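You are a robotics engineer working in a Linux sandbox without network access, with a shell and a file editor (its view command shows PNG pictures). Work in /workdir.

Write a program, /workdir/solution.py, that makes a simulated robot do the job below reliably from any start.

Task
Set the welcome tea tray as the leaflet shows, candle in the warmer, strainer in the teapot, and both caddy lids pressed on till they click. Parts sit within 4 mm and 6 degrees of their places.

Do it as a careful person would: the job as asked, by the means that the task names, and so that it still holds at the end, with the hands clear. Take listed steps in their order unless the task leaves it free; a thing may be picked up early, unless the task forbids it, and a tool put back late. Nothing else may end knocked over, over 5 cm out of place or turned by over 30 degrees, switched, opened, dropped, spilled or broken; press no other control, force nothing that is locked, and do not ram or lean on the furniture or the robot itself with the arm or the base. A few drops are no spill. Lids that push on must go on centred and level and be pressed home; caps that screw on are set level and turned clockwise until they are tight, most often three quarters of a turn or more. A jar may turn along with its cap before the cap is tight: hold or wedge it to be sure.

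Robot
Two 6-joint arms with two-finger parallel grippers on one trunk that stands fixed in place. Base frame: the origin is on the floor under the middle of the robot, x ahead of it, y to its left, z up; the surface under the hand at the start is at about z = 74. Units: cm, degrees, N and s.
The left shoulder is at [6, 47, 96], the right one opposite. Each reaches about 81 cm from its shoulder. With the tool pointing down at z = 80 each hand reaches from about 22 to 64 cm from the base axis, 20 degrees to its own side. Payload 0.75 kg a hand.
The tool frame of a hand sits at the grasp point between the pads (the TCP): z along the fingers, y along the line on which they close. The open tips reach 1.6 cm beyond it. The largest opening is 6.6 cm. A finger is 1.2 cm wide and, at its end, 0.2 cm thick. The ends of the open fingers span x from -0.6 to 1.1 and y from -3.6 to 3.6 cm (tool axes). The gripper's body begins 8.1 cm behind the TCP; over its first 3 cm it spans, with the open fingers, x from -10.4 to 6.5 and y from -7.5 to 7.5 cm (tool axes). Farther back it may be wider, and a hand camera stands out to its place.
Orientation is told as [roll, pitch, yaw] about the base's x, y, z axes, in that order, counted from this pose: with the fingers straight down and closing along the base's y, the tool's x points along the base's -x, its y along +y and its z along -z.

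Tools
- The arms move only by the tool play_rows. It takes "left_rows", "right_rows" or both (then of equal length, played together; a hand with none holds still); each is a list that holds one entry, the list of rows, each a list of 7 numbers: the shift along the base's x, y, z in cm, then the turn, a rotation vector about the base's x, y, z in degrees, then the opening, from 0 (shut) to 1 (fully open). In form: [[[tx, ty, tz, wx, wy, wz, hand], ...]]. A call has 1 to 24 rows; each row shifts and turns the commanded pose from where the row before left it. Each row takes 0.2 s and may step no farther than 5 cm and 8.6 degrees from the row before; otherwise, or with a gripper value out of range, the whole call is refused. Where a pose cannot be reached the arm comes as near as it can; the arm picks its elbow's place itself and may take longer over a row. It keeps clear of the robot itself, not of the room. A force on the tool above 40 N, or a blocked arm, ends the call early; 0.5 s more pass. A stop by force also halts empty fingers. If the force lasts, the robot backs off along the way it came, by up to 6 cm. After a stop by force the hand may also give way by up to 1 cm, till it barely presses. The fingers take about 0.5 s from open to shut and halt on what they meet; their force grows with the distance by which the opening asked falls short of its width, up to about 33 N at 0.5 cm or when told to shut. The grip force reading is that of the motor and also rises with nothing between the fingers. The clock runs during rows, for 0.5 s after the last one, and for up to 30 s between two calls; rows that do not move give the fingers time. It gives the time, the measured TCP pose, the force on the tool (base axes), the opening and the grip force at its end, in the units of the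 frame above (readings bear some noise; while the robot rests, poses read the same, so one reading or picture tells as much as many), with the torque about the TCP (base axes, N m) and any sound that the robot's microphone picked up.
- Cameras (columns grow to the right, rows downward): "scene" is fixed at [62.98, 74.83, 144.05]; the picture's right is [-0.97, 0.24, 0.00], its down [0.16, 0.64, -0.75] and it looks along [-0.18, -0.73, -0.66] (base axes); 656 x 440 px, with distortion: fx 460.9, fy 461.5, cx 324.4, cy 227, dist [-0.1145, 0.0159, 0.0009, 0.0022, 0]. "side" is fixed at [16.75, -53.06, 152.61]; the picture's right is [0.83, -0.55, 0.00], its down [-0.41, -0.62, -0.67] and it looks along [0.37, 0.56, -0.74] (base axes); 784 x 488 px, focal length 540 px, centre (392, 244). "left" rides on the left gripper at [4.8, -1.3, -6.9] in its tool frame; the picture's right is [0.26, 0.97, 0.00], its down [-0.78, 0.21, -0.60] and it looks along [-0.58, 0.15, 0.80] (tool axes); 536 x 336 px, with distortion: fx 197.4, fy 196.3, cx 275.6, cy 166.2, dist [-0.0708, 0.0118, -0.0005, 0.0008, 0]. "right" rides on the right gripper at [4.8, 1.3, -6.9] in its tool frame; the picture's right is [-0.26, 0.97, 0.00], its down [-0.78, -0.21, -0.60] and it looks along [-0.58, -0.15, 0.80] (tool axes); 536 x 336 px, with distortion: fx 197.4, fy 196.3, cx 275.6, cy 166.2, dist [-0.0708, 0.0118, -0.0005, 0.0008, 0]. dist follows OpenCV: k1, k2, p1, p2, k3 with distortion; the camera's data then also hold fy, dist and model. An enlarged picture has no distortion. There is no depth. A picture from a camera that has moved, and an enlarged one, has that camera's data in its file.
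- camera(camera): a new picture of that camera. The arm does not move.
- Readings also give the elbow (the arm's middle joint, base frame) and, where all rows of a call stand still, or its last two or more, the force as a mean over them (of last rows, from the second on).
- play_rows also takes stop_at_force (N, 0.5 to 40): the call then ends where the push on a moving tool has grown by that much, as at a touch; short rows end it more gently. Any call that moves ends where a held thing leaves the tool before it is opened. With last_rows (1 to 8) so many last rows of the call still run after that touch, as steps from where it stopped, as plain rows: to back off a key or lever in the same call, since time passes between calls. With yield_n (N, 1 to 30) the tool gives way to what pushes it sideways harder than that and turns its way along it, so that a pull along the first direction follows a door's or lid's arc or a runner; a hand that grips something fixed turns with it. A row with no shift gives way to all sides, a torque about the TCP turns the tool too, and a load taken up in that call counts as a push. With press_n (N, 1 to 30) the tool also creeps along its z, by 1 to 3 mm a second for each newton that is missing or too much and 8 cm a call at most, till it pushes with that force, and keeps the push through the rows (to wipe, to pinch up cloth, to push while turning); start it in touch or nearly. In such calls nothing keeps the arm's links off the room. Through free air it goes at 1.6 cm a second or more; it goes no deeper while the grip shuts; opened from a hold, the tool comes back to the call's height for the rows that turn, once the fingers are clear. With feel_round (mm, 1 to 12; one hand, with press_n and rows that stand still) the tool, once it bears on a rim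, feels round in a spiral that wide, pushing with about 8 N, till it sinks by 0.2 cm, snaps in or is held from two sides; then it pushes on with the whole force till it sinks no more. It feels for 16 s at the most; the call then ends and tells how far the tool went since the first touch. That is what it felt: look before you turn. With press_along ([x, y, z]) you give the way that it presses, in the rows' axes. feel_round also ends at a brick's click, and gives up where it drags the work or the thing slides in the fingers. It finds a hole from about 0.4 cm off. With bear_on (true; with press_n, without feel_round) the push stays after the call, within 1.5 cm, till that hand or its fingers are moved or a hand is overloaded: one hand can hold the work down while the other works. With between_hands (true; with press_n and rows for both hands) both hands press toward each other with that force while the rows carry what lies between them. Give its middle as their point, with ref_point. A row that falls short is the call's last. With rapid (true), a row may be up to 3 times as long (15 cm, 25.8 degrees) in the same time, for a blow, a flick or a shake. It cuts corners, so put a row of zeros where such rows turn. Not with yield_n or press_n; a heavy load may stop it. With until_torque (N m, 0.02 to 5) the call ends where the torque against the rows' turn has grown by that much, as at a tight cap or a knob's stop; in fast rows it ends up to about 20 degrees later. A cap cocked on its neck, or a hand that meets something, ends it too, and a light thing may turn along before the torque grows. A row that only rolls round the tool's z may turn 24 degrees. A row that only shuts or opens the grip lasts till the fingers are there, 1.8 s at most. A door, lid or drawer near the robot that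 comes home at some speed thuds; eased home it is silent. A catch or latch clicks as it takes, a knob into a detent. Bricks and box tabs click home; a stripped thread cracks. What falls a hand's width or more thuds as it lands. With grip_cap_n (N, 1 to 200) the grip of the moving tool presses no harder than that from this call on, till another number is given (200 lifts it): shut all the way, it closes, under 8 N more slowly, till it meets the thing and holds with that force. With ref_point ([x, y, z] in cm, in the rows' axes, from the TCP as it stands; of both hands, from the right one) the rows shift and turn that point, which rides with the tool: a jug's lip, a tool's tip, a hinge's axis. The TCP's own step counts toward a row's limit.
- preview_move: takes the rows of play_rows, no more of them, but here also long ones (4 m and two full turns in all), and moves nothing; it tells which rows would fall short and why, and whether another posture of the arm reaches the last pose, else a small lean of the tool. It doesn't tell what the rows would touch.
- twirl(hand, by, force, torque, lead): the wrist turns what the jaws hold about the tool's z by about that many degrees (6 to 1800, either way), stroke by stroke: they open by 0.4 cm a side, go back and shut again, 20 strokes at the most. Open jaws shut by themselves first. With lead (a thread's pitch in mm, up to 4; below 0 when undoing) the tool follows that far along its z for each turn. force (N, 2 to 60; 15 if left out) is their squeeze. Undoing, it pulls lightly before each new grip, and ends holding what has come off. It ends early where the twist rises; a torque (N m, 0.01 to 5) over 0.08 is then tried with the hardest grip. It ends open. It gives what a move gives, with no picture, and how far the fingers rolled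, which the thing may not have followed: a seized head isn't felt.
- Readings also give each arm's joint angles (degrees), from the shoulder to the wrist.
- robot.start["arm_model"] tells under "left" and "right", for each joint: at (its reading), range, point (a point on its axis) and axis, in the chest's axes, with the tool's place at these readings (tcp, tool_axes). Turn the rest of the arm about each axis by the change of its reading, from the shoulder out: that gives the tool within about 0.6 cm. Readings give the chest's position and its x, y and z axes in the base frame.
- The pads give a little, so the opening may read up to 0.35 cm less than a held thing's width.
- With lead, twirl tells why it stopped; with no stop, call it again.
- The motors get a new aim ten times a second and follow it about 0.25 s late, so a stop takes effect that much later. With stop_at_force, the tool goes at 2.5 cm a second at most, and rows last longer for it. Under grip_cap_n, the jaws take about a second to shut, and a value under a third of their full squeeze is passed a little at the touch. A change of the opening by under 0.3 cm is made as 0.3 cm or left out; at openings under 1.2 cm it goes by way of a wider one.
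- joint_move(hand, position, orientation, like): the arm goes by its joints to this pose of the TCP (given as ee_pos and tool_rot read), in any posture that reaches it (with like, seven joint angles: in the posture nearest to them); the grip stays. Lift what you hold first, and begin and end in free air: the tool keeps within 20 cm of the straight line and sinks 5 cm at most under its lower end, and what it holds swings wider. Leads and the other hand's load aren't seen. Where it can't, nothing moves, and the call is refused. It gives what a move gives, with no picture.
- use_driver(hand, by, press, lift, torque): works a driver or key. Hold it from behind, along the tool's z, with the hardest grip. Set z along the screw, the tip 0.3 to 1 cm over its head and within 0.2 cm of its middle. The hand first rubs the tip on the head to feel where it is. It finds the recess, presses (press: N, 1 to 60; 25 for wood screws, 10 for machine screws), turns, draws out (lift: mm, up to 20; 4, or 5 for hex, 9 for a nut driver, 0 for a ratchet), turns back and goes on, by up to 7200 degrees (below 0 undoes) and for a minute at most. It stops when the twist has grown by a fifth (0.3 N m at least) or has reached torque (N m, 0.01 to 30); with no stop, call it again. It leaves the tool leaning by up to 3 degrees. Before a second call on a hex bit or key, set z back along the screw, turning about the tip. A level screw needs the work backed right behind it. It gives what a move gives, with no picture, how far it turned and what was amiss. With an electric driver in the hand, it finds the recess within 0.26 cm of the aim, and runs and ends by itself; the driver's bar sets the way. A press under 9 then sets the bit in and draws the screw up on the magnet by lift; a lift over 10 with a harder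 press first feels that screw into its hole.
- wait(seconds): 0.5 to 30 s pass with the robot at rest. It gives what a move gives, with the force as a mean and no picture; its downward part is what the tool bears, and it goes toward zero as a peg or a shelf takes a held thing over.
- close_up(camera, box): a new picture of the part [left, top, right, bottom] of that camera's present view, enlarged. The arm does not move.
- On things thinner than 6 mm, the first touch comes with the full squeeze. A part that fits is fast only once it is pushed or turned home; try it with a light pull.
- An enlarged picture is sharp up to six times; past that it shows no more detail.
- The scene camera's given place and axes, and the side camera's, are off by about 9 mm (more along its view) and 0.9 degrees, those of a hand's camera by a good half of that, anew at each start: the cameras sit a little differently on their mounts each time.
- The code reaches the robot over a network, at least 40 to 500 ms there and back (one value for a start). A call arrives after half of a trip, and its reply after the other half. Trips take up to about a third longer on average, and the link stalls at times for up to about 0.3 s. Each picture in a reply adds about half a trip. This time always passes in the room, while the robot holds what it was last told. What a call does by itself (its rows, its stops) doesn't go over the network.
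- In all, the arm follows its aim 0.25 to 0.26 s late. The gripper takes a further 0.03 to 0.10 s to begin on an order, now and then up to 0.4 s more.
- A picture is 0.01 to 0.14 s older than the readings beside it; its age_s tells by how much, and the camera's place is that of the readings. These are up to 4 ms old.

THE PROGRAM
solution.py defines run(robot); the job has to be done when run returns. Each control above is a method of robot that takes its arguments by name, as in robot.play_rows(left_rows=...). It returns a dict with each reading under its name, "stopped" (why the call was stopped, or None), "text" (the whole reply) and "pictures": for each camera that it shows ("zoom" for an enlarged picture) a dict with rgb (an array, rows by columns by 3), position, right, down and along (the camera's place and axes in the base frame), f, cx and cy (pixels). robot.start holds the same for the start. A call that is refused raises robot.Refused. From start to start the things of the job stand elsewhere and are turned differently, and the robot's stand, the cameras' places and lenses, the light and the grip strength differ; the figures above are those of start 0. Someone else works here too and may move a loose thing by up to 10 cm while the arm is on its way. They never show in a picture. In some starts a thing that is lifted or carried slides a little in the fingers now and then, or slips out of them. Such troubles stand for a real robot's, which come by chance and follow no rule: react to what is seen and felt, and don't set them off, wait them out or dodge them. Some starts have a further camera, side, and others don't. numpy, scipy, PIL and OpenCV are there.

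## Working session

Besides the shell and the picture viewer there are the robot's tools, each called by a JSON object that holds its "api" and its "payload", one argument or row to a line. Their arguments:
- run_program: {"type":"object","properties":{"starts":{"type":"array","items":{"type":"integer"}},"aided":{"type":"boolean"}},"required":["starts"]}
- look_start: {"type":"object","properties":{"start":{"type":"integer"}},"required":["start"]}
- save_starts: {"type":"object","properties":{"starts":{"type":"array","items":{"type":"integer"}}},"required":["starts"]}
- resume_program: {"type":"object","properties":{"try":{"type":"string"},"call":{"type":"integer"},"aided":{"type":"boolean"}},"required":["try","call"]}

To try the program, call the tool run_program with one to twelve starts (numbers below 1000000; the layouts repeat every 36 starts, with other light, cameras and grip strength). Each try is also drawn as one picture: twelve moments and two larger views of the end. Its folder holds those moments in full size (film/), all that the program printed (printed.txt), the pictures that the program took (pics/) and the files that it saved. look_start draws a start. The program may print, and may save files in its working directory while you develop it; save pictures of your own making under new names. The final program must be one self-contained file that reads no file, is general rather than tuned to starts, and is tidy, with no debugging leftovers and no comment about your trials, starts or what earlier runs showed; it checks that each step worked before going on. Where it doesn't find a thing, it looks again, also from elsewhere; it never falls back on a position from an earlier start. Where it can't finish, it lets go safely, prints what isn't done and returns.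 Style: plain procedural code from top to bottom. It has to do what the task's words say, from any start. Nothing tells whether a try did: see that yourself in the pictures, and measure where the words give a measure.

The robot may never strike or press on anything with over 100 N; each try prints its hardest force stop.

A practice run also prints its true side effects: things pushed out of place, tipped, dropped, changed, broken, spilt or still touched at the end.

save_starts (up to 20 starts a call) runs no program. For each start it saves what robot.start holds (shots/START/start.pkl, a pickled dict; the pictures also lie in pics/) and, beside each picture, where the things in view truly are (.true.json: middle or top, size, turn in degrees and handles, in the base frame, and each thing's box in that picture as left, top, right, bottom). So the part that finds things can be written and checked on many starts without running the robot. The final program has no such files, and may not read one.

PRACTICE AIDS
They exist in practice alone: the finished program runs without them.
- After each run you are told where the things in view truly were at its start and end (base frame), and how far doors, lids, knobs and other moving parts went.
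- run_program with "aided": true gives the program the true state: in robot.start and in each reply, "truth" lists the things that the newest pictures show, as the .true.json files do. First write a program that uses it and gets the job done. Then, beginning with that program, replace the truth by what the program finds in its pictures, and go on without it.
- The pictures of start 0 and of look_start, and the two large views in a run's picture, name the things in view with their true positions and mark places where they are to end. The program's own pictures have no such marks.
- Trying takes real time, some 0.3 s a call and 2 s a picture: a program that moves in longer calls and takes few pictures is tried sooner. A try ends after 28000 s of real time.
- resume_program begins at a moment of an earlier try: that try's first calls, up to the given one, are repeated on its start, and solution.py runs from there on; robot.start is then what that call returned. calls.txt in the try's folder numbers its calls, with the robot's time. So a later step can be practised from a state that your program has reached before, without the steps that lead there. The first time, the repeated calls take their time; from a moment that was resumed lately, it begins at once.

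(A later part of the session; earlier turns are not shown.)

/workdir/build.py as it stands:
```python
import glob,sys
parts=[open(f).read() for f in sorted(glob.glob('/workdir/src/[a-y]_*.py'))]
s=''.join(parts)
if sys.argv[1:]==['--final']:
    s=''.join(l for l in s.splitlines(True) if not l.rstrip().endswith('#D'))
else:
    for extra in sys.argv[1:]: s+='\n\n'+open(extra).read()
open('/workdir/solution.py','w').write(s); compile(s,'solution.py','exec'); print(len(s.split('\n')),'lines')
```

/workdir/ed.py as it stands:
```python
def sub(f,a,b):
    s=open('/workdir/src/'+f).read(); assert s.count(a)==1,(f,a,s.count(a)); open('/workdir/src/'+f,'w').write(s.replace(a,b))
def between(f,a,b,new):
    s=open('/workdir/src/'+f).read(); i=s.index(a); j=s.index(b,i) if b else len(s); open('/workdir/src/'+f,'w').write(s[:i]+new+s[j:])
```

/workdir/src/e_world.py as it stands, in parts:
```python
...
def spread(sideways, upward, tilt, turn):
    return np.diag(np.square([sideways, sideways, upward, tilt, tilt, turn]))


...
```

```bash
cd /workdir && cat src/j_hands.py src/i_looks.py
```

```text
# ------------------------------------------------------------------ taking, setting down and pressing

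def grasp(robot, thing, hand, grip, rule, from_above=True):
    """Shuts the fingers on a thing, coming from above or along the fingers. Gives the thing's pose in the tool."""
    back = UP if from_above else -(thing["pose"] @ grip)[:3, 2]
    open_on_the_way(robot, hand, rule.opening)
    T = levelled(thing["pose"]) if from_above else thing["pose"]
    travel(robot, hand, shifted(T @ grip, (rule.depth + 2.5) * back))
    locate(robot, hand, thing)
    aside = min((rule.opening - rule.width) / 2.8, 0.22)
    steer(robot, hand, shifted(thing["pose"] @ grip, (rule.depth + 0.5) * back), PAD, 0.7 * aside, 0.35, 6)
    steer(robot, hand, thing["pose"] @ grip, PAD, 0.25, 0.25, 2)
    locate(robot, hand, thing)
    miss = steer(robot, hand, thing["pose"] @ grip, PAD, 0.22, 0.17, 3)
    if np.linalg.norm(miss) > 0.6 or miss[2] > 0.7 * rule.depth:
        raise Trouble(f"the hand does not get at the {thing['name']}")
    held = inverse(true_tool(hand)) @ thing["pose"]
    SOUNDS.clear()
    set_fingers(robot, hand, 0, rule.squeeze)
    note("   grip miss", miss, "width", ARMS[hand]["width"])  #D
    if not max(rule.width - 0.65, 0.06) < ARMS[hand]["width"] < rule.width + (0.4 if from_above else 0.6):
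        set_fingers(robot, hand, rule.opening)
        thing["lost"] = True
        raise Trouble(f"the grip on the {thing['name']} failed")
    # The fingers centre the thing between them as they shut.
    held[1, 3] = inverse(grip)[1, 3] + (held[1, :3] - inverse(grip)[1, :3]) @ -apply(grip, PAD)
    return held


def take_hold(robot, leg):
    thing, hand = leg["thing"], leg["hand"]
    held = grasp(robot, thing, hand, leg["grip"], leg["rule"], leg["from above"])
    width = ARMS[hand]["width"]
    rule = leg["rule"]._replace(width=max(width, leg["rule"].width))
    thing.update(grip=held, held=True, hand=hand, rule=rule, width=width, seat=None, centred=False,
                 origin=thing["pose"][:3, 3], goal=leg["place"], spot=leg["spot"], stalls=0)
    for rider in riders(thing):
        rider["lost"] = True


def take(robot, leg):
    """Takes a thing and lifts it clear of its seat."""
    seat = leg["thing"]["seat"]
    take_hold(robot, leg)
    rise_by(robot, leg["hand"], (SEATS[seat][2] if seat else 0.0) + 2.0, 0.4)


def slide_tray(robot, end, hand, grip):
    """Pinches the tray's rim and slides the tray over the table to this pose."""
    tray, arm = THINGS["tray"], ARMS[hand]
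    held = grasp(robot, tray, hand, grip, GRIPS["tray"])
    tray["lost"] = True
    way = straight_way(hand, true_tool(hand), end @ inverse(held))
    move(robot, hand, way, 0.25, free=False)
    for _ in range(2):
        aim_through(robot, hand, [np.minimum(arm["aim"] + 0.8 * (way[-1] - arm["q"]).clip(-2, 2), HIGHEST)], 0.25)
    aim_through(robot, hand, [arm["q"] - arm["sag"]], 0.5)
    T = true_tool(hand) @ held
    note("   slid", difference(T, tray["pose"]), "of", difference(end, tray["pose"]))  #D
    tray["pose"] = upright(*T[:2, 3], yaw=heading(T[:, 0]))
    set_fingers(robot, hand, GRIPS["tray"].opening)
    rise_by(robot, hand, 3.0)


def destination(thing):
    """Where the held thing goes: the name of its place, or None for a spot on the table, and its pose there."""
    goal, any_turn = thing["goal"], thing["kind"] != "teapot"
    if thing["spot"] is not None and thing["stalls"] < 2:
        end = plan_end(thing, [thing["spot"]], 0.0, any_turn)
        if end is not None:
            return None, end
    elif thing["spot"] is None and thing["stalls"] < 3:
        end = plan_end(thing, [place_of(goal)], SEATS[goal][2], any_turn)
        if end is not None:
            return goal, end
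    spots = free_spots(thing)
    lying = [resting(thing["kind"], spot[:3, 3], slant, np.arange(0, 360, 20.0))
             for slant in LEANS.get(thing["kind"], ())[:1] for spot in spots]
    for ends in (spots, lying):
        end = plan_end(thing, ends, 0.0, True) if ends else None
        if end is not None:
            return None, end
    raise Trouble(f"there is no room for the {thing['name']}")


def lower(robot, thing, end, rise, aside):
    """Brings the foot of the held thing over its end, and lowers it till it is down or bears on the rim."""
    hand, foot = thing["hand"], thing["grip"][:3, 3]
    end = nudged(end, np.r_[aside, 0, 0, 0, 0])
    goal = end @ inverse(thing["grip"])
    for _ in range(4):
        miss = difference(true_tool(hand) @ thing["grip"], end)
        aligned = np.hypot(*miss[:2]) < (0.08 if rise else 0.3) and np.linalg.norm(miss[3:]) < 2.4
        if miss[2] < rise - 0.3 or aligned and miss[2] < rise + 1.0:
            break
        move(robot, hand, way_to(hand, raised(goal, rise + 0.45), foot), 0.5)
    for height in ([rise - 0.9] if rise > 1 else []) + [-0.15, -0.45]:
        move(robot, hand, way_to(hand, raised(goal, height), foot), 0.3, free=False)
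        left = apply(true_tool(hand), foot) - end[:3, 3]
        note("   lower from", miss[:3], "to %.2f" % height, "left", left)  #D
        if left[2] < 0.15 or rise and left[2] > rise - 0.15:
            break


def is_down(thing, end, rise):
    """Whether the whole foot of the held thing is below the rim or, where there is none, on the table."""
    step, highest = difference(thing["pose"], end), foot_height(thing, thing["pose"], end)
    note("   down?", step[:3], "highest %.2f" % highest, "lean %.1f" % lean(thing["pose"]))  #D
    return step[2] < 0.35 and highest < rise - 0.1 and np.hypot(*step[:2]) < 0.4 if rise else step[2] < 0.9


def has_turned(thing, grip):
    """Whether the held thing has swung in the fingers, so that the hand needs room elsewhere."""
    return lean(inverse(grip) @ thing["grip"]) > 7


def let_go(robot, thing, place):
    """Opens the fingers, rises, and looks at the thing. Unless it plainly stands as it should, it counts as lost."""
    hand, tool, rule = thing["hand"], true_tool(thing["hand"]), thing["rule"]
    T, others = tool @ thing["grip"], standing(*riders(thing))
    widths = [width for width in np.linspace(rule.opening, release_width(thing), 5)
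              if room(apply(tool, finger_points(width)), others).min() > 0.15]
    set_fingers(robot, hand, max(widths + [release_width(thing)]))
    thing.update(pose=T, held=False, lost=True, seat=place)
    note("   sprang", apply(inverse(tool) @ true_tool(hand), PAD) - PAD, len(widths))  #D
    if abs(apply(inverse(tool) @ true_tool(hand), PAD)[1]) > 0.2:
        steer(robot, hand, tool, PAD, 0.2, 0.5, 2)
    move(robot, hand, straight_way(hand, true_tool(hand), raised(tool, rule.depth + 2.5)), 0.5)
    view = look(robot, hand)
    rest = pose(levelled(T)[:3, :3], place_of(place)[:3, 3]) if place else at_rest(thing)
    share, level = try_pose([view], thing, rest, doubt_of(thing, 0.1 if place else 0.3, 0.05, 0.4), 300)
    other, askew = try_pose([view], thing, T, doubt_of(thing, 0.3, 0.3, 5), 1500)
    note("   let go level %.2f" % share, (level - rest)[:3, 3], "askew %.2f" % other, (askew - rest)[:3, 3], "lean %.1f" % lean(askew), "turn %.1f" % (difference(level, place_of(place))[5] if place == "teapot" else 0))  #D
    T = level if share > other - 0.12 else askew
    if max(share, other) > 0.4 and (not place or sits_right(thing, T, place)):
        enter(thing, T, T is level)
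        observe(view)
    note("   seat", thing["seat"], "lost", thing["lost"])  #D


def set_down(robot, thing):
    """Carries the held thing to its destination and sets it down. It stays in the hand if that needs a new plan."""
    hand, planned = thing["hand"], thing["grip"]
    place, end = destination(thing)
    rise, turn = (SEATS[place][2], inverse(place_of(place)) @ end) if place else (0.0, None)
    note("  set down", thing["name"], place, end[:3, 3], "lean %.0f" % lean(end))  #D
    travel(robot, hand, raised(end, rise + 2.0) @ inverse(thing["grip"]), 0.8)
    look_in_hand(robot, thing)
    if place and THINGS["tray"]["lost"] or has_turned(thing, planned):
        return
    if place:
        end = place_of(place) @ turn
        steer(robot, hand, raised(end, rise + 0.8) @ inverse(thing["grip"]), thing["grip"][:3, 3], 0.2, 0.3, 1)
        look_in_hand(robot, thing)
    # A foot that bears on a rim slides away from the shoulder, so it is aimed a little short.
    inward = unit((SHOULDER[hand] - end[:3, 3])[:2])
    for attempt in range(3):
        if has_turned(thing, planned):
            break
        end = place_of(place) @ turn if place else end
        scatter = 0.1 * thing["stalls"] ** 0.5 * rot("z", 120 * attempt + 60 * thing["stalls"])[:2, :2]
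        lower(robot, thing, end, rise, 0.04 * inward + scatter @ inward)
        look_in_hand(robot, thing)
        if is_down(thing, place_of(place) if place else end, rise):
            let_go(robot, thing, place)
            return
        rise_by(robot, hand, max(end[2, 3] + rise + 0.6 - thing["pose"][2, 3], 0.4))
    thing["stalls"] += 1


def shift_in_seat(robot, leg, step):
    """Takes the weight of a seated thing and shifts it by a small level step, within the play of its seat."""
    thing, hand = leg["thing"], leg["hand"]
    take_hold(robot, leg)
    foot = thing["grip"][:3, 3]
    goal = shifted(true_tool(hand), thing["origin"] + step + 0.2 * UP - apply(true_tool(hand), foot))
    steer(robot, hand, goal, foot, 0.08, 0.15, 4)
    note("   shift", step, "miss", apply(true_tool(hand), foot) - apply(goal, foot))  #D
    let_go(robot, thing, leg["place"])


def heard_click():
    return any(word in sound for sound in SOUNDS for word in ("snap", "click"))


def press_home(robot, cap):
    """Presses on the middle of a caddy's lid with the shut fingertips, harder and harder, till it clicks."""
    R = grip_poses("cap")[..., :3, :3]
    tools = pose(R, apply(cap["pose"], UP * extent("cap")[1]) - R @ TIP)
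    costs = np.array([hold_costs(hand, tools, 0.0, 2.5, standing(cap, THINGS[SEATS[cap["seat"]][0]]))
                      + (TILTS[:, None] / 25) ** 2 + ARMS[hand]["parked"]
                      + 3 * (readings_for(hand, tools)[..., 1] - HIGHEST[1] + 7).clip(0) for hand in HANDS])
    best = np.unravel_index(costs.argmin(), costs.shape)
    hand, turned = HANDS[best[0]], R[best[1:]]
    if not np.isfinite(costs[best]):
        raise Trouble(f"no hand gets at the {cap['name']}")
    note("press", cap["name"], hand, "tilt", TILTS[best[2]], "cost %.1f" % costs[best])  #D
    travel(robot, hand, raised(tools[best[1:]], 2.5))
    locate(robot, hand, cap)
    set_fingers(robot, hand, 0, 10)
    goal = pose(turned, apply(cap["pose"], UP * extent("cap")[1]) - turned @ TIP)
    steer(robot, hand, raised(goal, 0.5), TIP, 0.2, 0.3, 3)
    move(robot, hand, way_to(hand, raised(goal, -0.25), TIP), 0.3, free=False)
    aim, q = ARMS[hand]["aim"], ARMS[hand]["q"]
    for force in PUSHES:
        aim_through(robot, hand, [np.minimum(aim + push_offsets(hand, q, TIP, force), HIGHEST)], 0.3)
        drift = apply(true_tool(hand), TIP) - apply(goal, TIP)
        note("   push", force, DEV["last"][hand + "_contact_force"], "drift", drift, "dq", ARMS[hand]["q"] - q, SOUNDS)  #D
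        if heard_click() or np.hypot(*drift[:2]) > 1.1:
            break
    aim_through(robot, hand, [aim], 0.5)
    rise_by(robot, hand, 3.0)


def recover(robot):
    """After trouble: notes whether a held thing is gone, and lifts the hands off the work."""
    take_readings(robot.wait(seconds=0.5))
    thing = held_thing()
    if thing:
        hand = thing["hand"]
        thing["stalls"] += 1
        if ARMS[hand]["width"] < max(thing["width"] - 0.8, 0.06):
            T = true_tool(hand) @ thing["grip"]
            # The arm stops late, so the thing lies some way back.
            back = (thing["origin"] - T[:3, 3])[:2]
            place = T[:2, 3] + unit(back) * min(np.linalg.norm(back), 9.0)
            thing.update(pose=upright(*place, yaw=heading(T[:, 0])), held=False, lost=True, dropped=True)
            ARMS[hand]["opening"] = thing["rule"].opening / OPEN
    for hand in HANDS:
        if room(apply(true_tool(hand), carried_points(hand)), standing()).min() < 1.5:
            rise_by(robot, hand, 4.0)


# ------------------------------------------------------------------ keeping track of things

# A fit that finds this share of a thing's edges leaves no doubt.
PLAIN = 0.66


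def look(robot, hand):
    """Takes a picture into the filter. What does not show where the map has it counts as lost."""
    view = prepare(take_view(robot, hand))
    view["found"] = observe(view)
    view["pose"] = camera_pose(view)
    for name, (share, count) in view["found"].items():
        if share < 0.2 and count >= 40 and (name == "tray" or not things_on(THINGS[name])):
            note("   LOST", name, "%.2f" % share, count)  #D
            THINGS[name]["lost"] = True
    snapshot(view)  #D
    return view


def doubt_of(thing, sideways, upward, tilt):
    return spread(sideways, upward, tilt, 6 if thing["kind"] in ("teapot", "tray") or fallen(thing["pose"]) else 0.01)


def try_pose(views, thing, T, doubt, tries=0):
    """The pose near T that fits the views best, and the share of the thing's edges that show there."""
    kept, thing["pose"] = thing["pose"], T
    share = refit(views, thing, doubt, tries)
    T, thing["pose"] = thing["pose"], kept
    return share, T


def is_hidden(view, thing):
    return len(outline(view, thing, [other for other in standing() if not other["lost"]])[0]) < 30


def locate(robot, hand, thing):
    """Makes sure that the thing is where the map has it, and corrects small shifts."""
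    view = look(robot, hand)
    if is_hidden(view, thing):
        return
    doubt = doubt_of(thing, 0.5, 0.3, 5) if thing["askew"] else doubt_of(thing, 0.5, 0.02, 0.1)
    share, T = try_pose([view], thing, thing["pose"], doubt, 600)
    step = difference(T, thing["pose"])
    note("   locate %.2f" % share, step)  #D
    thing["lost"] = share < 0.4
    if thing["lost"]:
        raise Trouble(f"the {thing['name']} is not where it was")
    if np.linalg.norm(step[:3]) > 0.2 or np.linalg.norm(step[3:]) > 2:
        thing["pose"] = T
        forget(thing["name"], doubt / 6)
        observe(view)


def look_in_hand(robot, thing):
    """Finds how the held thing sits in the fingers."""
    view = look(robot, thing["hand"])
    tool = true_tool(thing["hand"], view["q"])
    T, R = tool @ thing["grip"], tool[:3, :3]
    J = np.block([[R, np.radians(np.cross(R.T, T[:3, 3] - apply(tool, PAD)).T)], [np.zeros((3, 3)), R]])
    share, seen = try_pose([view], thing, T, J @ np.diag(np.square([0.2, 0.06, 0.2, 2.5, 4, 2.5])) @ J.T, 400)
    for swing, enough in ((0, 0.6), (25, 0.5), (-25, 0.5)):
        if share < enough:
            swung = tool @ pose(rot("y", swing), PAD - rot("y", swing) @ PAD) @ thing["grip"]
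            wide = try_pose([view], thing, swung, J @ np.diag(np.square([0.5, 0.1, 0.5, 5, 14, 7])) @ J.T, 3000)
            share, seen = wide if wide[0] > share + 0.05 else (share, seen)
    note("   in hand %.2f" % share, difference(inverse(tool) @ seen, thing["grip"]))  #D
    if share >= 0.4:
        thing.update(grip=inverse(tool) @ seen, pose=seen)
    elif thing["stalls"] < 3 and not is_hidden(view, thing):
        raise Trouble(f"the {thing['name']} does not show in the hand")


def foot_height(thing, T, end):
    """How far the highest point of the thing's foot is over where it would be at the end."""
    return T[2, 3] - end[2, 3] + section(thing["kind"])[1, 0] * np.sin(np.radians(lean(T)))


def sits_right(thing, T, place):
    step = difference(T, place_of(place))
    turned = thing["kind"] == "teapot" and abs(step[5]) > 3.5
    down = abs(step[2]) < 0.3 and foot_height(thing, T, place_of(place)) < 0.45
    return np.hypot(*step[:2]) < 0.35 and down and not turned and not fallen(T)


def enter(thing, T, level):
    """Puts a thing on the map as it was seen, with what rides on it, and notes whether it is in its place."""
    seat = thing["seat"]
    if seat and sits_right(thing, T, seat):
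        T = pose(levelled(T)[:3, :3], (*T[:2, 3], place_of(seat)[2, 3] - CLICK * thing["clicked"]))
        put_on_map(thing["name"], T, 0.07, 0.02, 0.1, SEATS[seat][0])
    else:
        thing.update(seat=None, clicked=False)
        put_on_map(thing["name"], T, 0.3, *((0.01, 0.05) if level else (0.25, 3.0)), beside="tray")
    for rider in riders(thing):
        enter(rider, place_of(rider["seat"]), True)


def viewpoints(hand, point, height=27.0):
    """Poses from which the hand's camera looks down on a point of the table, from three sides."""
    for turn in (0, 35, -35):
        tilts = np.arange(-20, 41, 10.0)
        tools = tool_pose(np.zeros(3), heading(point - SHOULDER[hand]) + turn, tilts)
        cameras = tools @ ARMS[hand]["mount"]
        tools[:, :3, 3] = (*point[:2], TABLE) + height * cameras[:, :3, 2] / cameras[:, 2:3, 2] - cameras[:, :3, 3]
        costs = np.where(tools[:, 0, 3] > STAND[0], hold_costs(hand, tools, OPEN, 1.0, standing()) + tilts / 8, np.inf)
        if np.isfinite(costs.min()):
            yield tools[costs.argmin()]


def hand_for(point):
    """The hand that holds something, else the one that is nearer to the point."""
    if held_thing():
        return held_thing()["hand"]
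    return min(HANDS, key=lambda hand: np.linalg.norm(point - SHOULDER[hand]) + 10 * ARMS[hand]["parked"])


def look_down(robot, point, height):
    """Looks at a point from above with the nearer hand. None if no pose for it is free."""
    hand = hand_for(point)
    open_on_the_way(robot, hand)
    T = next(viewpoints(hand, point, height), None)
    if T is None:
        return None
    travel(robot, hand, T)
    return look(robot, hand)


def off_centre(robot, top):
    """Looks down on the stack. Gives the level step from the place in the leaflet to the thing at its top."""
    tray = THINGS["tray"]
    for place in ("teapot", "strainer", "lid"):
        if seated_in(place):
            loosen(seated_in(place), 0.15)
    view = look_down(robot, apply(tray["pose"], np.array([RECESSES["warmer"][0], 0, 0])), 33.0)
    if view is None or tray["lost"] or top["lost"]:
        return np.zeros(3)
    miss = (top["pose"] - tray["pose"] @ seat_pose(top["seat"]))[:3, 3] * (1, 1, 0)
    note("   top view", miss, view["found"].get("tray"), view["found"].get(top["name"]))  #D
    return miss


def best_views(views, guess, thing):
    """The three views that show the most of a thing, were it where the guess has it."""
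    return sorted(views, key=lambda view: -len(outline(view, guess, standing(thing), 8.0)[0]))[:3]


def best_fit(views, thing, guesses):
    """The pose near one of these that fits the views best: its score, the pose, and whether it rests on a level."""
    best = (0.0, None, True)
    for guess in guesses:
        T, seen = guess["pose"], best_views(views, guess, thing)
        stays = guess is thing and thing["seat"] is not None
        if stays or abs(T[2, 3] - at_rest(guess)[2, 3]) < 0.1:
            share, level = try_pose(seen, thing, T, doubt_of(guess, 0.1 if stays else 0.4, 0.02, 0.1), 500)
            best = max(best, (share + 0.15 * stays, level, True), key=lambda fit: fit[0])
            note("   recognise level %.2f" % share, level[:3, 3], "lean %.0f" % lean(level), stays)  #D
        share, askew = try_pose(seen, thing, T, doubt_of(guess, 0.6, 0.5, 9), 1500)
        note("   recognise askew %.2f" % share, askew[:3, 3], "lean %.0f" % lean(askew))  #D
        sunk = (at_rest(dict(guess, pose=askew)) - askew)[2, 3] > 0.5
        best = max(best, (share - 0.08 - 0.1 * sunk, askew, False), key=lambda fit: fit[0])
    return best


def on_its_head(views, cap, T):
    """The pose of a caddy's lid that stands near T hollow side up, else None. So it shows one edge more."""
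    seen = best_views(views, dict(cap, pose=T), cap)
    T = upright(*T[:2, 3], TABLE + TRAY_DECK * (T[2, 3] > TABLE + 1.1))
    doubt, flip = spread(0.4, 0.02, 0.1, 0.01), pose(rot("y", 180), UP * extent("cap")[1])
    (share, _), (other, flipped) = (try_pose(seen, cap, each, doubt, 500) for each in (T, T @ flip))
    note("   flip? %.2f %.2f" % (share, other))  #D
    return flipped if other > max(0.95 * share, 0.5) else None


def likely_places(views, thing, area):
    """Guesses at a lost thing: where it was, where its circles show and, after a drop, on what it was bound for."""
    name, poses = thing["name"], []
    spotted = [spot_things(views, [name], area, floor).get(name) for floor in (TABLE, TABLE + TRAY_DECK)]
    if thing["dropped"] and thing["goal"] not in RECESSES and not seated_in(thing["goal"]):
        poses.append(place_of(thing["goal"]))
    if name == "teapot":
        poses = [teapot_turn(views, T) for T in poses + [thing["pose"]]]
    perched = [dict(thing, pose=T) for T in poses if colour_match(views, dict(thing, pose=T)) > 0.2]
    return [thing] + [guess for guess in spotted if guess] + perched


def recognise(views, thing, area, enough):
    """Looks for a lost thing, standing, askew or fallen over. True if it shows."""
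    kind = thing["kind"]
    score, T, level = best_fit(views, thing, likely_places(views, thing, area))
    if score < PLAIN and kind in LEANS:
        lying = best_fit(views, thing, spot_fallen(views, thing, area))
        score, T, level = lying if lying[0] > score + 0.05 else (score, T, level)
    if score < enough:
        return False
    flipped = on_its_head(views, thing, T) if kind == "cap" and thing["dropped"] and not fallen(T) else None
    if flipped is not None:
        T, level = flipped, True
    seat = thing["seat"]
    enter(thing, T, level)
    if seat and not thing["seat"] and SEATS[seat][0] != "tray":
        THINGS[SEATS[seat][0]]["lost"] = True
    return True


def recognise_tray(view):
    """Looks for the tray, with all that sits on it, round where it was. True if it shows."""
    tray, kept = THINGS["tray"], THINGS["tray"]["pose"]
    group = [tray] + [thing for thing in standing() if thing["seat"] and not thing["lost"]]
    on_tray, best = [inverse(kept) @ thing["pose"] for thing in group], (0.5, kept)
    spotted = spot_tray(view)[1]
    if spotted[:, 0] @ kept[:, 0] < 0:
        spotted = spotted @ upright(0, 0, 0, 180)
    for T, doubts in ((kept, [0.5]), (spotted, [2.0, 0.6]), (kept, [5.0, 2.0, 0.6])):
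        for sideways in doubts + [0.2]:
            for thing, local in zip(group, on_tray):
                thing["pose"] = T @ local
            search(view, tray, group, list(THINGS.values()), spread(sideways, 0.01, 0.01, 3 * sideways), 4000)
            T = tray["pose"]
        best = max(best, try_pose([view], tray, T, spread(0.3, 0.02, 0.05, 1.0)), key=lambda fit: fit[0])
        note("   recognise tray %.2f" % best[0], difference(best[1], kept))  #D
        if best[0] > 0.64:
            break
    for thing, local in zip(group, on_tray):
        thing["pose"] = best[1] @ local
        if best[1] is not kept:
            put_on_map(thing["name"], thing["pose"], 0.2 if thing is tray else 0.07, beside="tray")
    return best[1] is not kept


def find_again(robot, thing):
    """Looks for a lost thing from three sides, then over the whole table. False if it does not show."""
    point, views = thing["pose"][:3, 3], []
    hand = hand_for(point)
    table = np.maximum(AREA, (WORLD["front"] - 2, -np.inf))
    area = np.clip(point[:2] + [(-16, -16), (16, 16)], *table)
    note("find", thing["name"], hand, point)  #D
    if not held_thing():
        open_on_the_way(robot, hand)
    lookouts = list(viewpoints(hand, point, 33.0 if held_thing() else 27.0))
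    for T in lookouts:
        travel(robot, hand, T)
        views.append(look(robot, hand))
        enough = 0.54 if T is lookouts[-1] else PLAIN
        if recognise_tray(views[-1]) if thing["kind"] == "tray" else recognise(views, thing, area, enough):
            observe(views[-1])
            return True
    if thing["kind"] == "tray":
        raise Trouble("the tray does not show")
    for lap in range(2):
        park(robot, hand)
        for view in walk_round(robot, lap):
            observe(prepare(view))
            views.append(dict(view, pose=camera_pose(view)))
        if recognise(views, thing, table, 0.5):
            return True
    print(f"The {thing['name']} does not show any more.")
    thing["seat"] = None
    return False
```

```bash
cd /workdir && export OMP_NUM_THREADS=1 OPENBLAS_NUM_THREADS=1 && grep -n "def calibrate_mount" -A48 src/*.py | cut -c1-170 && python3 build.py --final && python3 lint.py | grep -v shadows; awk 'length>120' solution.py; python3 build.py devtail.py
```

```text
src/e_world.py:103:def calibrate_mount(hand, views):
src/e_world.py-104-    """Finds where the camera sits, as read and in truth, by the open fingers. False if they do not show plainly."""
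src/e_world.py-105-    mounts = np.median([inverse(view["tool"]) @ view["read"] for view in views], 0)
src/e_world.py-106-    read = pose(Rotation.from_matrix(mounts[:3, :3]).as_matrix(), mounts[:3, 3])
src/e_world.py-107-    view = {key: views[0][key] for key in ("rgb", "f", "scale", "centre", "dist")}
src/e_world.py-108-    view.update(log=np.median([each["log"] for each in views], 0), fingers=np.full_like(views[0]["fingers"], FAR))
src/e_world.py-109-    fingers, fits = [{"name": "fingers", "kind": "fingers", "pose": np.eye(4)}], []
src/e_world.py-110-    # The camera's place is least sure along its view, so the search begins at several depths.
src/e_world.py-111-    axes = np.kron(np.eye(2), read[:3, :3])
src/e_world.py-112-    near, doubt = (axes @ spread(sideways, ahead, 0.35, 0.35) @ axes.T for sideways, ahead in ((0.5, 0.3), (0.35, 0.65)))
src/e_world.py-113-    for depth in np.arange(-2.5, 2.6, 0.5):
src/e_world.py-114-        view["pose"] = read @ pose(p=(0, 0, depth))
src/e_world.py-115-        search(view, view, fingers, fingers, near, 1500)
src/e_world.py-116-        _, found = fit_edges(view, fingers, fingers, [view], [read], doubt, (5, 3, 2, 2))
src/e_world.py-117-        fits.append((agreement(found), view["pose"]))
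src/e_world.py-118-    share, mount = max(fits, key=lambda fit: fit[0])
src/e_world.py-119-    ARMS[hand].update({"read mount": read, "mount": mount})
src/e_world.py-120-    note("mount", hand, "%.2f" % share, difference(inverse(read) @ mount, np.eye(4)))  #D
src/e_world.py-121-    return share > 0.8
src/e_world.py-122-
src/e_world.py-123-
src/e_world.py-124-def agreement(found):
src/e_world.py-125-    """The share of all edge points that were found."""
src/e_world.py-126-    return sum(share * count for share, count in found.values()) / (sum(count for _, count in found.values()) + 10)
src/e_world.py-127-
src/e_world.py-128-
src/e_world.py-129-def observe(view, tries=500):
src/e_world.py-130-    """Takes one view into the filter. Gives each shown thing's share of edges found, and their number."""
src/e_world.py-131-    arm, slot = ARMS[view["hand"]], SLOTS[view["hand"]]
src/e_world.py-132-    way = difference(view["read"], arm.get("last look", np.eye(4)))
src/e_world.py-133-    keep = 0.97 * np.exp(-np.linalg.norm(way[:3]) / 12 - np.linalg.norm(way[3:]) / 40)
src/e_world.py-134-    S, slack = WORLD["doubt"], slice(slot.start + 6, slot.stop)
src/e_world.py-135-    arm["last look"] = view["read"]
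src/e_world.py-136-    arm["errors"][6:] *= keep
src/e_world.py-137-    S[slack] *= keep
src/e_world.py-138-    S[:, slack] *= keep
src/e_world.py-139-    S[slack, slack] += np.diag((1 - keep ** 2) * SLACK ** 2)
src/e_world.py-140-    view["pose"] = camera_pose(view)
src/e_world.py-141-    eye = view["pose"][:3, 3]
src/e_world.py-142-    near = [thing for thing in standing() if np.linalg.norm(thing["pose"][:3, 3] - eye) < 55]
src/e_world.py-143-    for thing in THINGS.values():
src/e_world.py-144-        if thing["held"]:
src/e_world.py-145-            thing["pose"] = true_tool(view["hand"], view["q"]) @ thing["grip"]
src/e_world.py-146-    blocking = [thing for thing in THINGS.values() if not thing["lost"]]
src/e_world.py-147-    shown = [thing for thing in near if not thing["lost"] and len(outline(view, thing, [], 8.0)[0]) > 3]
src/e_world.py-148-    if not shown:
src/e_world.py-149-        return {}
src/e_world.py-150-    H = np.zeros((6 + 6 * len(shown), len(S)))
src/e_world.py-151-    H[:6, slot] = np.array([difference(camera_pose(view, arm["errors"] + 0.01 * e), view["pose"]) * 100
2345 lines
unused globals ['run']
circle_spots default never overridden cell
spot_fallen default never overridden cell
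line 877 121
spacing 23
spacing 1880
    near, doubt = (axes @ spread(sideways, ahead, 0.35, 0.35) @ axes.T for sideways, ahead in ((0.5, 0.3), (0.35, 0.65)))
2411 lines
```

```bash
cd /workdir && export OMP_NUM_THREADS=1 OPENBLAS_NUM_THREADS=1 && python3 - <<'E'
from ed import sub
sub('e_world.py',"    near, doubt = (axes @ spread(sideways, ahead, 0.35, 0.35) @ axes.T for sideways, ahead in ((0.5, 0.3), (0.35, 0.65)))\n","    near, doubt = (axes @ spread(aside, ahead, 0.35, 0.35) @ axes.T for aside, ahead in ((0.5, 0.3), (0.35, 0.65)))\n")
E
python3 build.py --final && python3 lint.py | grep -v shadows; python3 build.py devtail.py; cp -r src old/src_024; cat devtail.py
```

```text
2345 lines
unused globals ['run']
circle_spots default never overridden cell
spot_fallen default never overridden cell
spacing 23
spacing 1880
2411 lines
import pickle, time
np.set_printoptions(precision=2,suppress=True,linewidth=200,floatmode="fixed")
DEV={"calls":0,"truth":None,"t":0,"snaps":[],"moves":[],"log":None,"t0":time.time()}
NAMES={'welcome tea tray':'tray','teapot warmer':'warmer','warmer candle':'candle','steel warmer ring':'ring','green teapot':'teapot','tea strainer':'strainer','teapot lid':'lid','white tea cup':'cup','milk portion':'milk','green tea caddy':'caddy','red tea caddy':'caddy','caddy lid':'cap'}
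def note(*a):
    if DEV["log"] is None: DEV["log"]=open("log.txt","w")
    DEV["log"].write("%d|"%DEV["calls"]+" ".join(map(str,a))+"\n"); DEV["log"].flush()
def snapshot(view):
    with open("snaps.pkl","ab") as f:
        pickle.dump(dict(call=view["call"],hand=view["hand"],pose=view["pose"],q=view["q"],read=view["read"],tool=view["tool"],found=view.get("found"),truth=view["truth"],
            arm={k:v for k,v in ARMS[view["hand"]].items()},things={n:{k:tuple(v) if k=='rule' else v for k,v in t.items()} for n,t in THINGS.items()},
            world=dict(WORLD) if view.get("found") is not None else None,arms={h:dict(a) for h,a in ARMS.items()}),f)
class Spy:
    def __init__(self,robot): self.robot,self.Refused,self.start=robot,robot.Refused,robot.start
    def __getattr__(self,name):
        def call(**k):
            r=getattr(self.robot,name)(**k); DEV["calls"]+=1; DEV["last"]=r
            if name=="camera": DEV["truth"]=r.get("truth")
            else:
                extra=[l for l in r["text"].split("\n") if l and not l.startswith(("left","right","chest","t:"))]
                if extra or r["stopped"]: note("      >>",r["stopped"],extra)
                with open("moves.pkl","ab") as f: pickle.dump(dict(call=DEV["calls"],name=name,k=k,aims={h:a.get("aim") for h,a in ARMS.items()},r={a:b for a,b in r.items() if a not in("text","pictures","truth")}),f)
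            return r
        return call
_take_view=take_view
def take_view(robot,hand):
    v=_take_view(robot,hand); v["call"]=DEV["calls"]; v["truth"]=DEV["truth"]; return v
_run=run
def run(robot):
    try: _run(Spy(robot))
    except Exception:
        import traceback; note(traceback.format_exc()); raise
    finally: note("real %.0f cpu %.0f"%(time.time()-DEV["t0"],time.process_time()))
```

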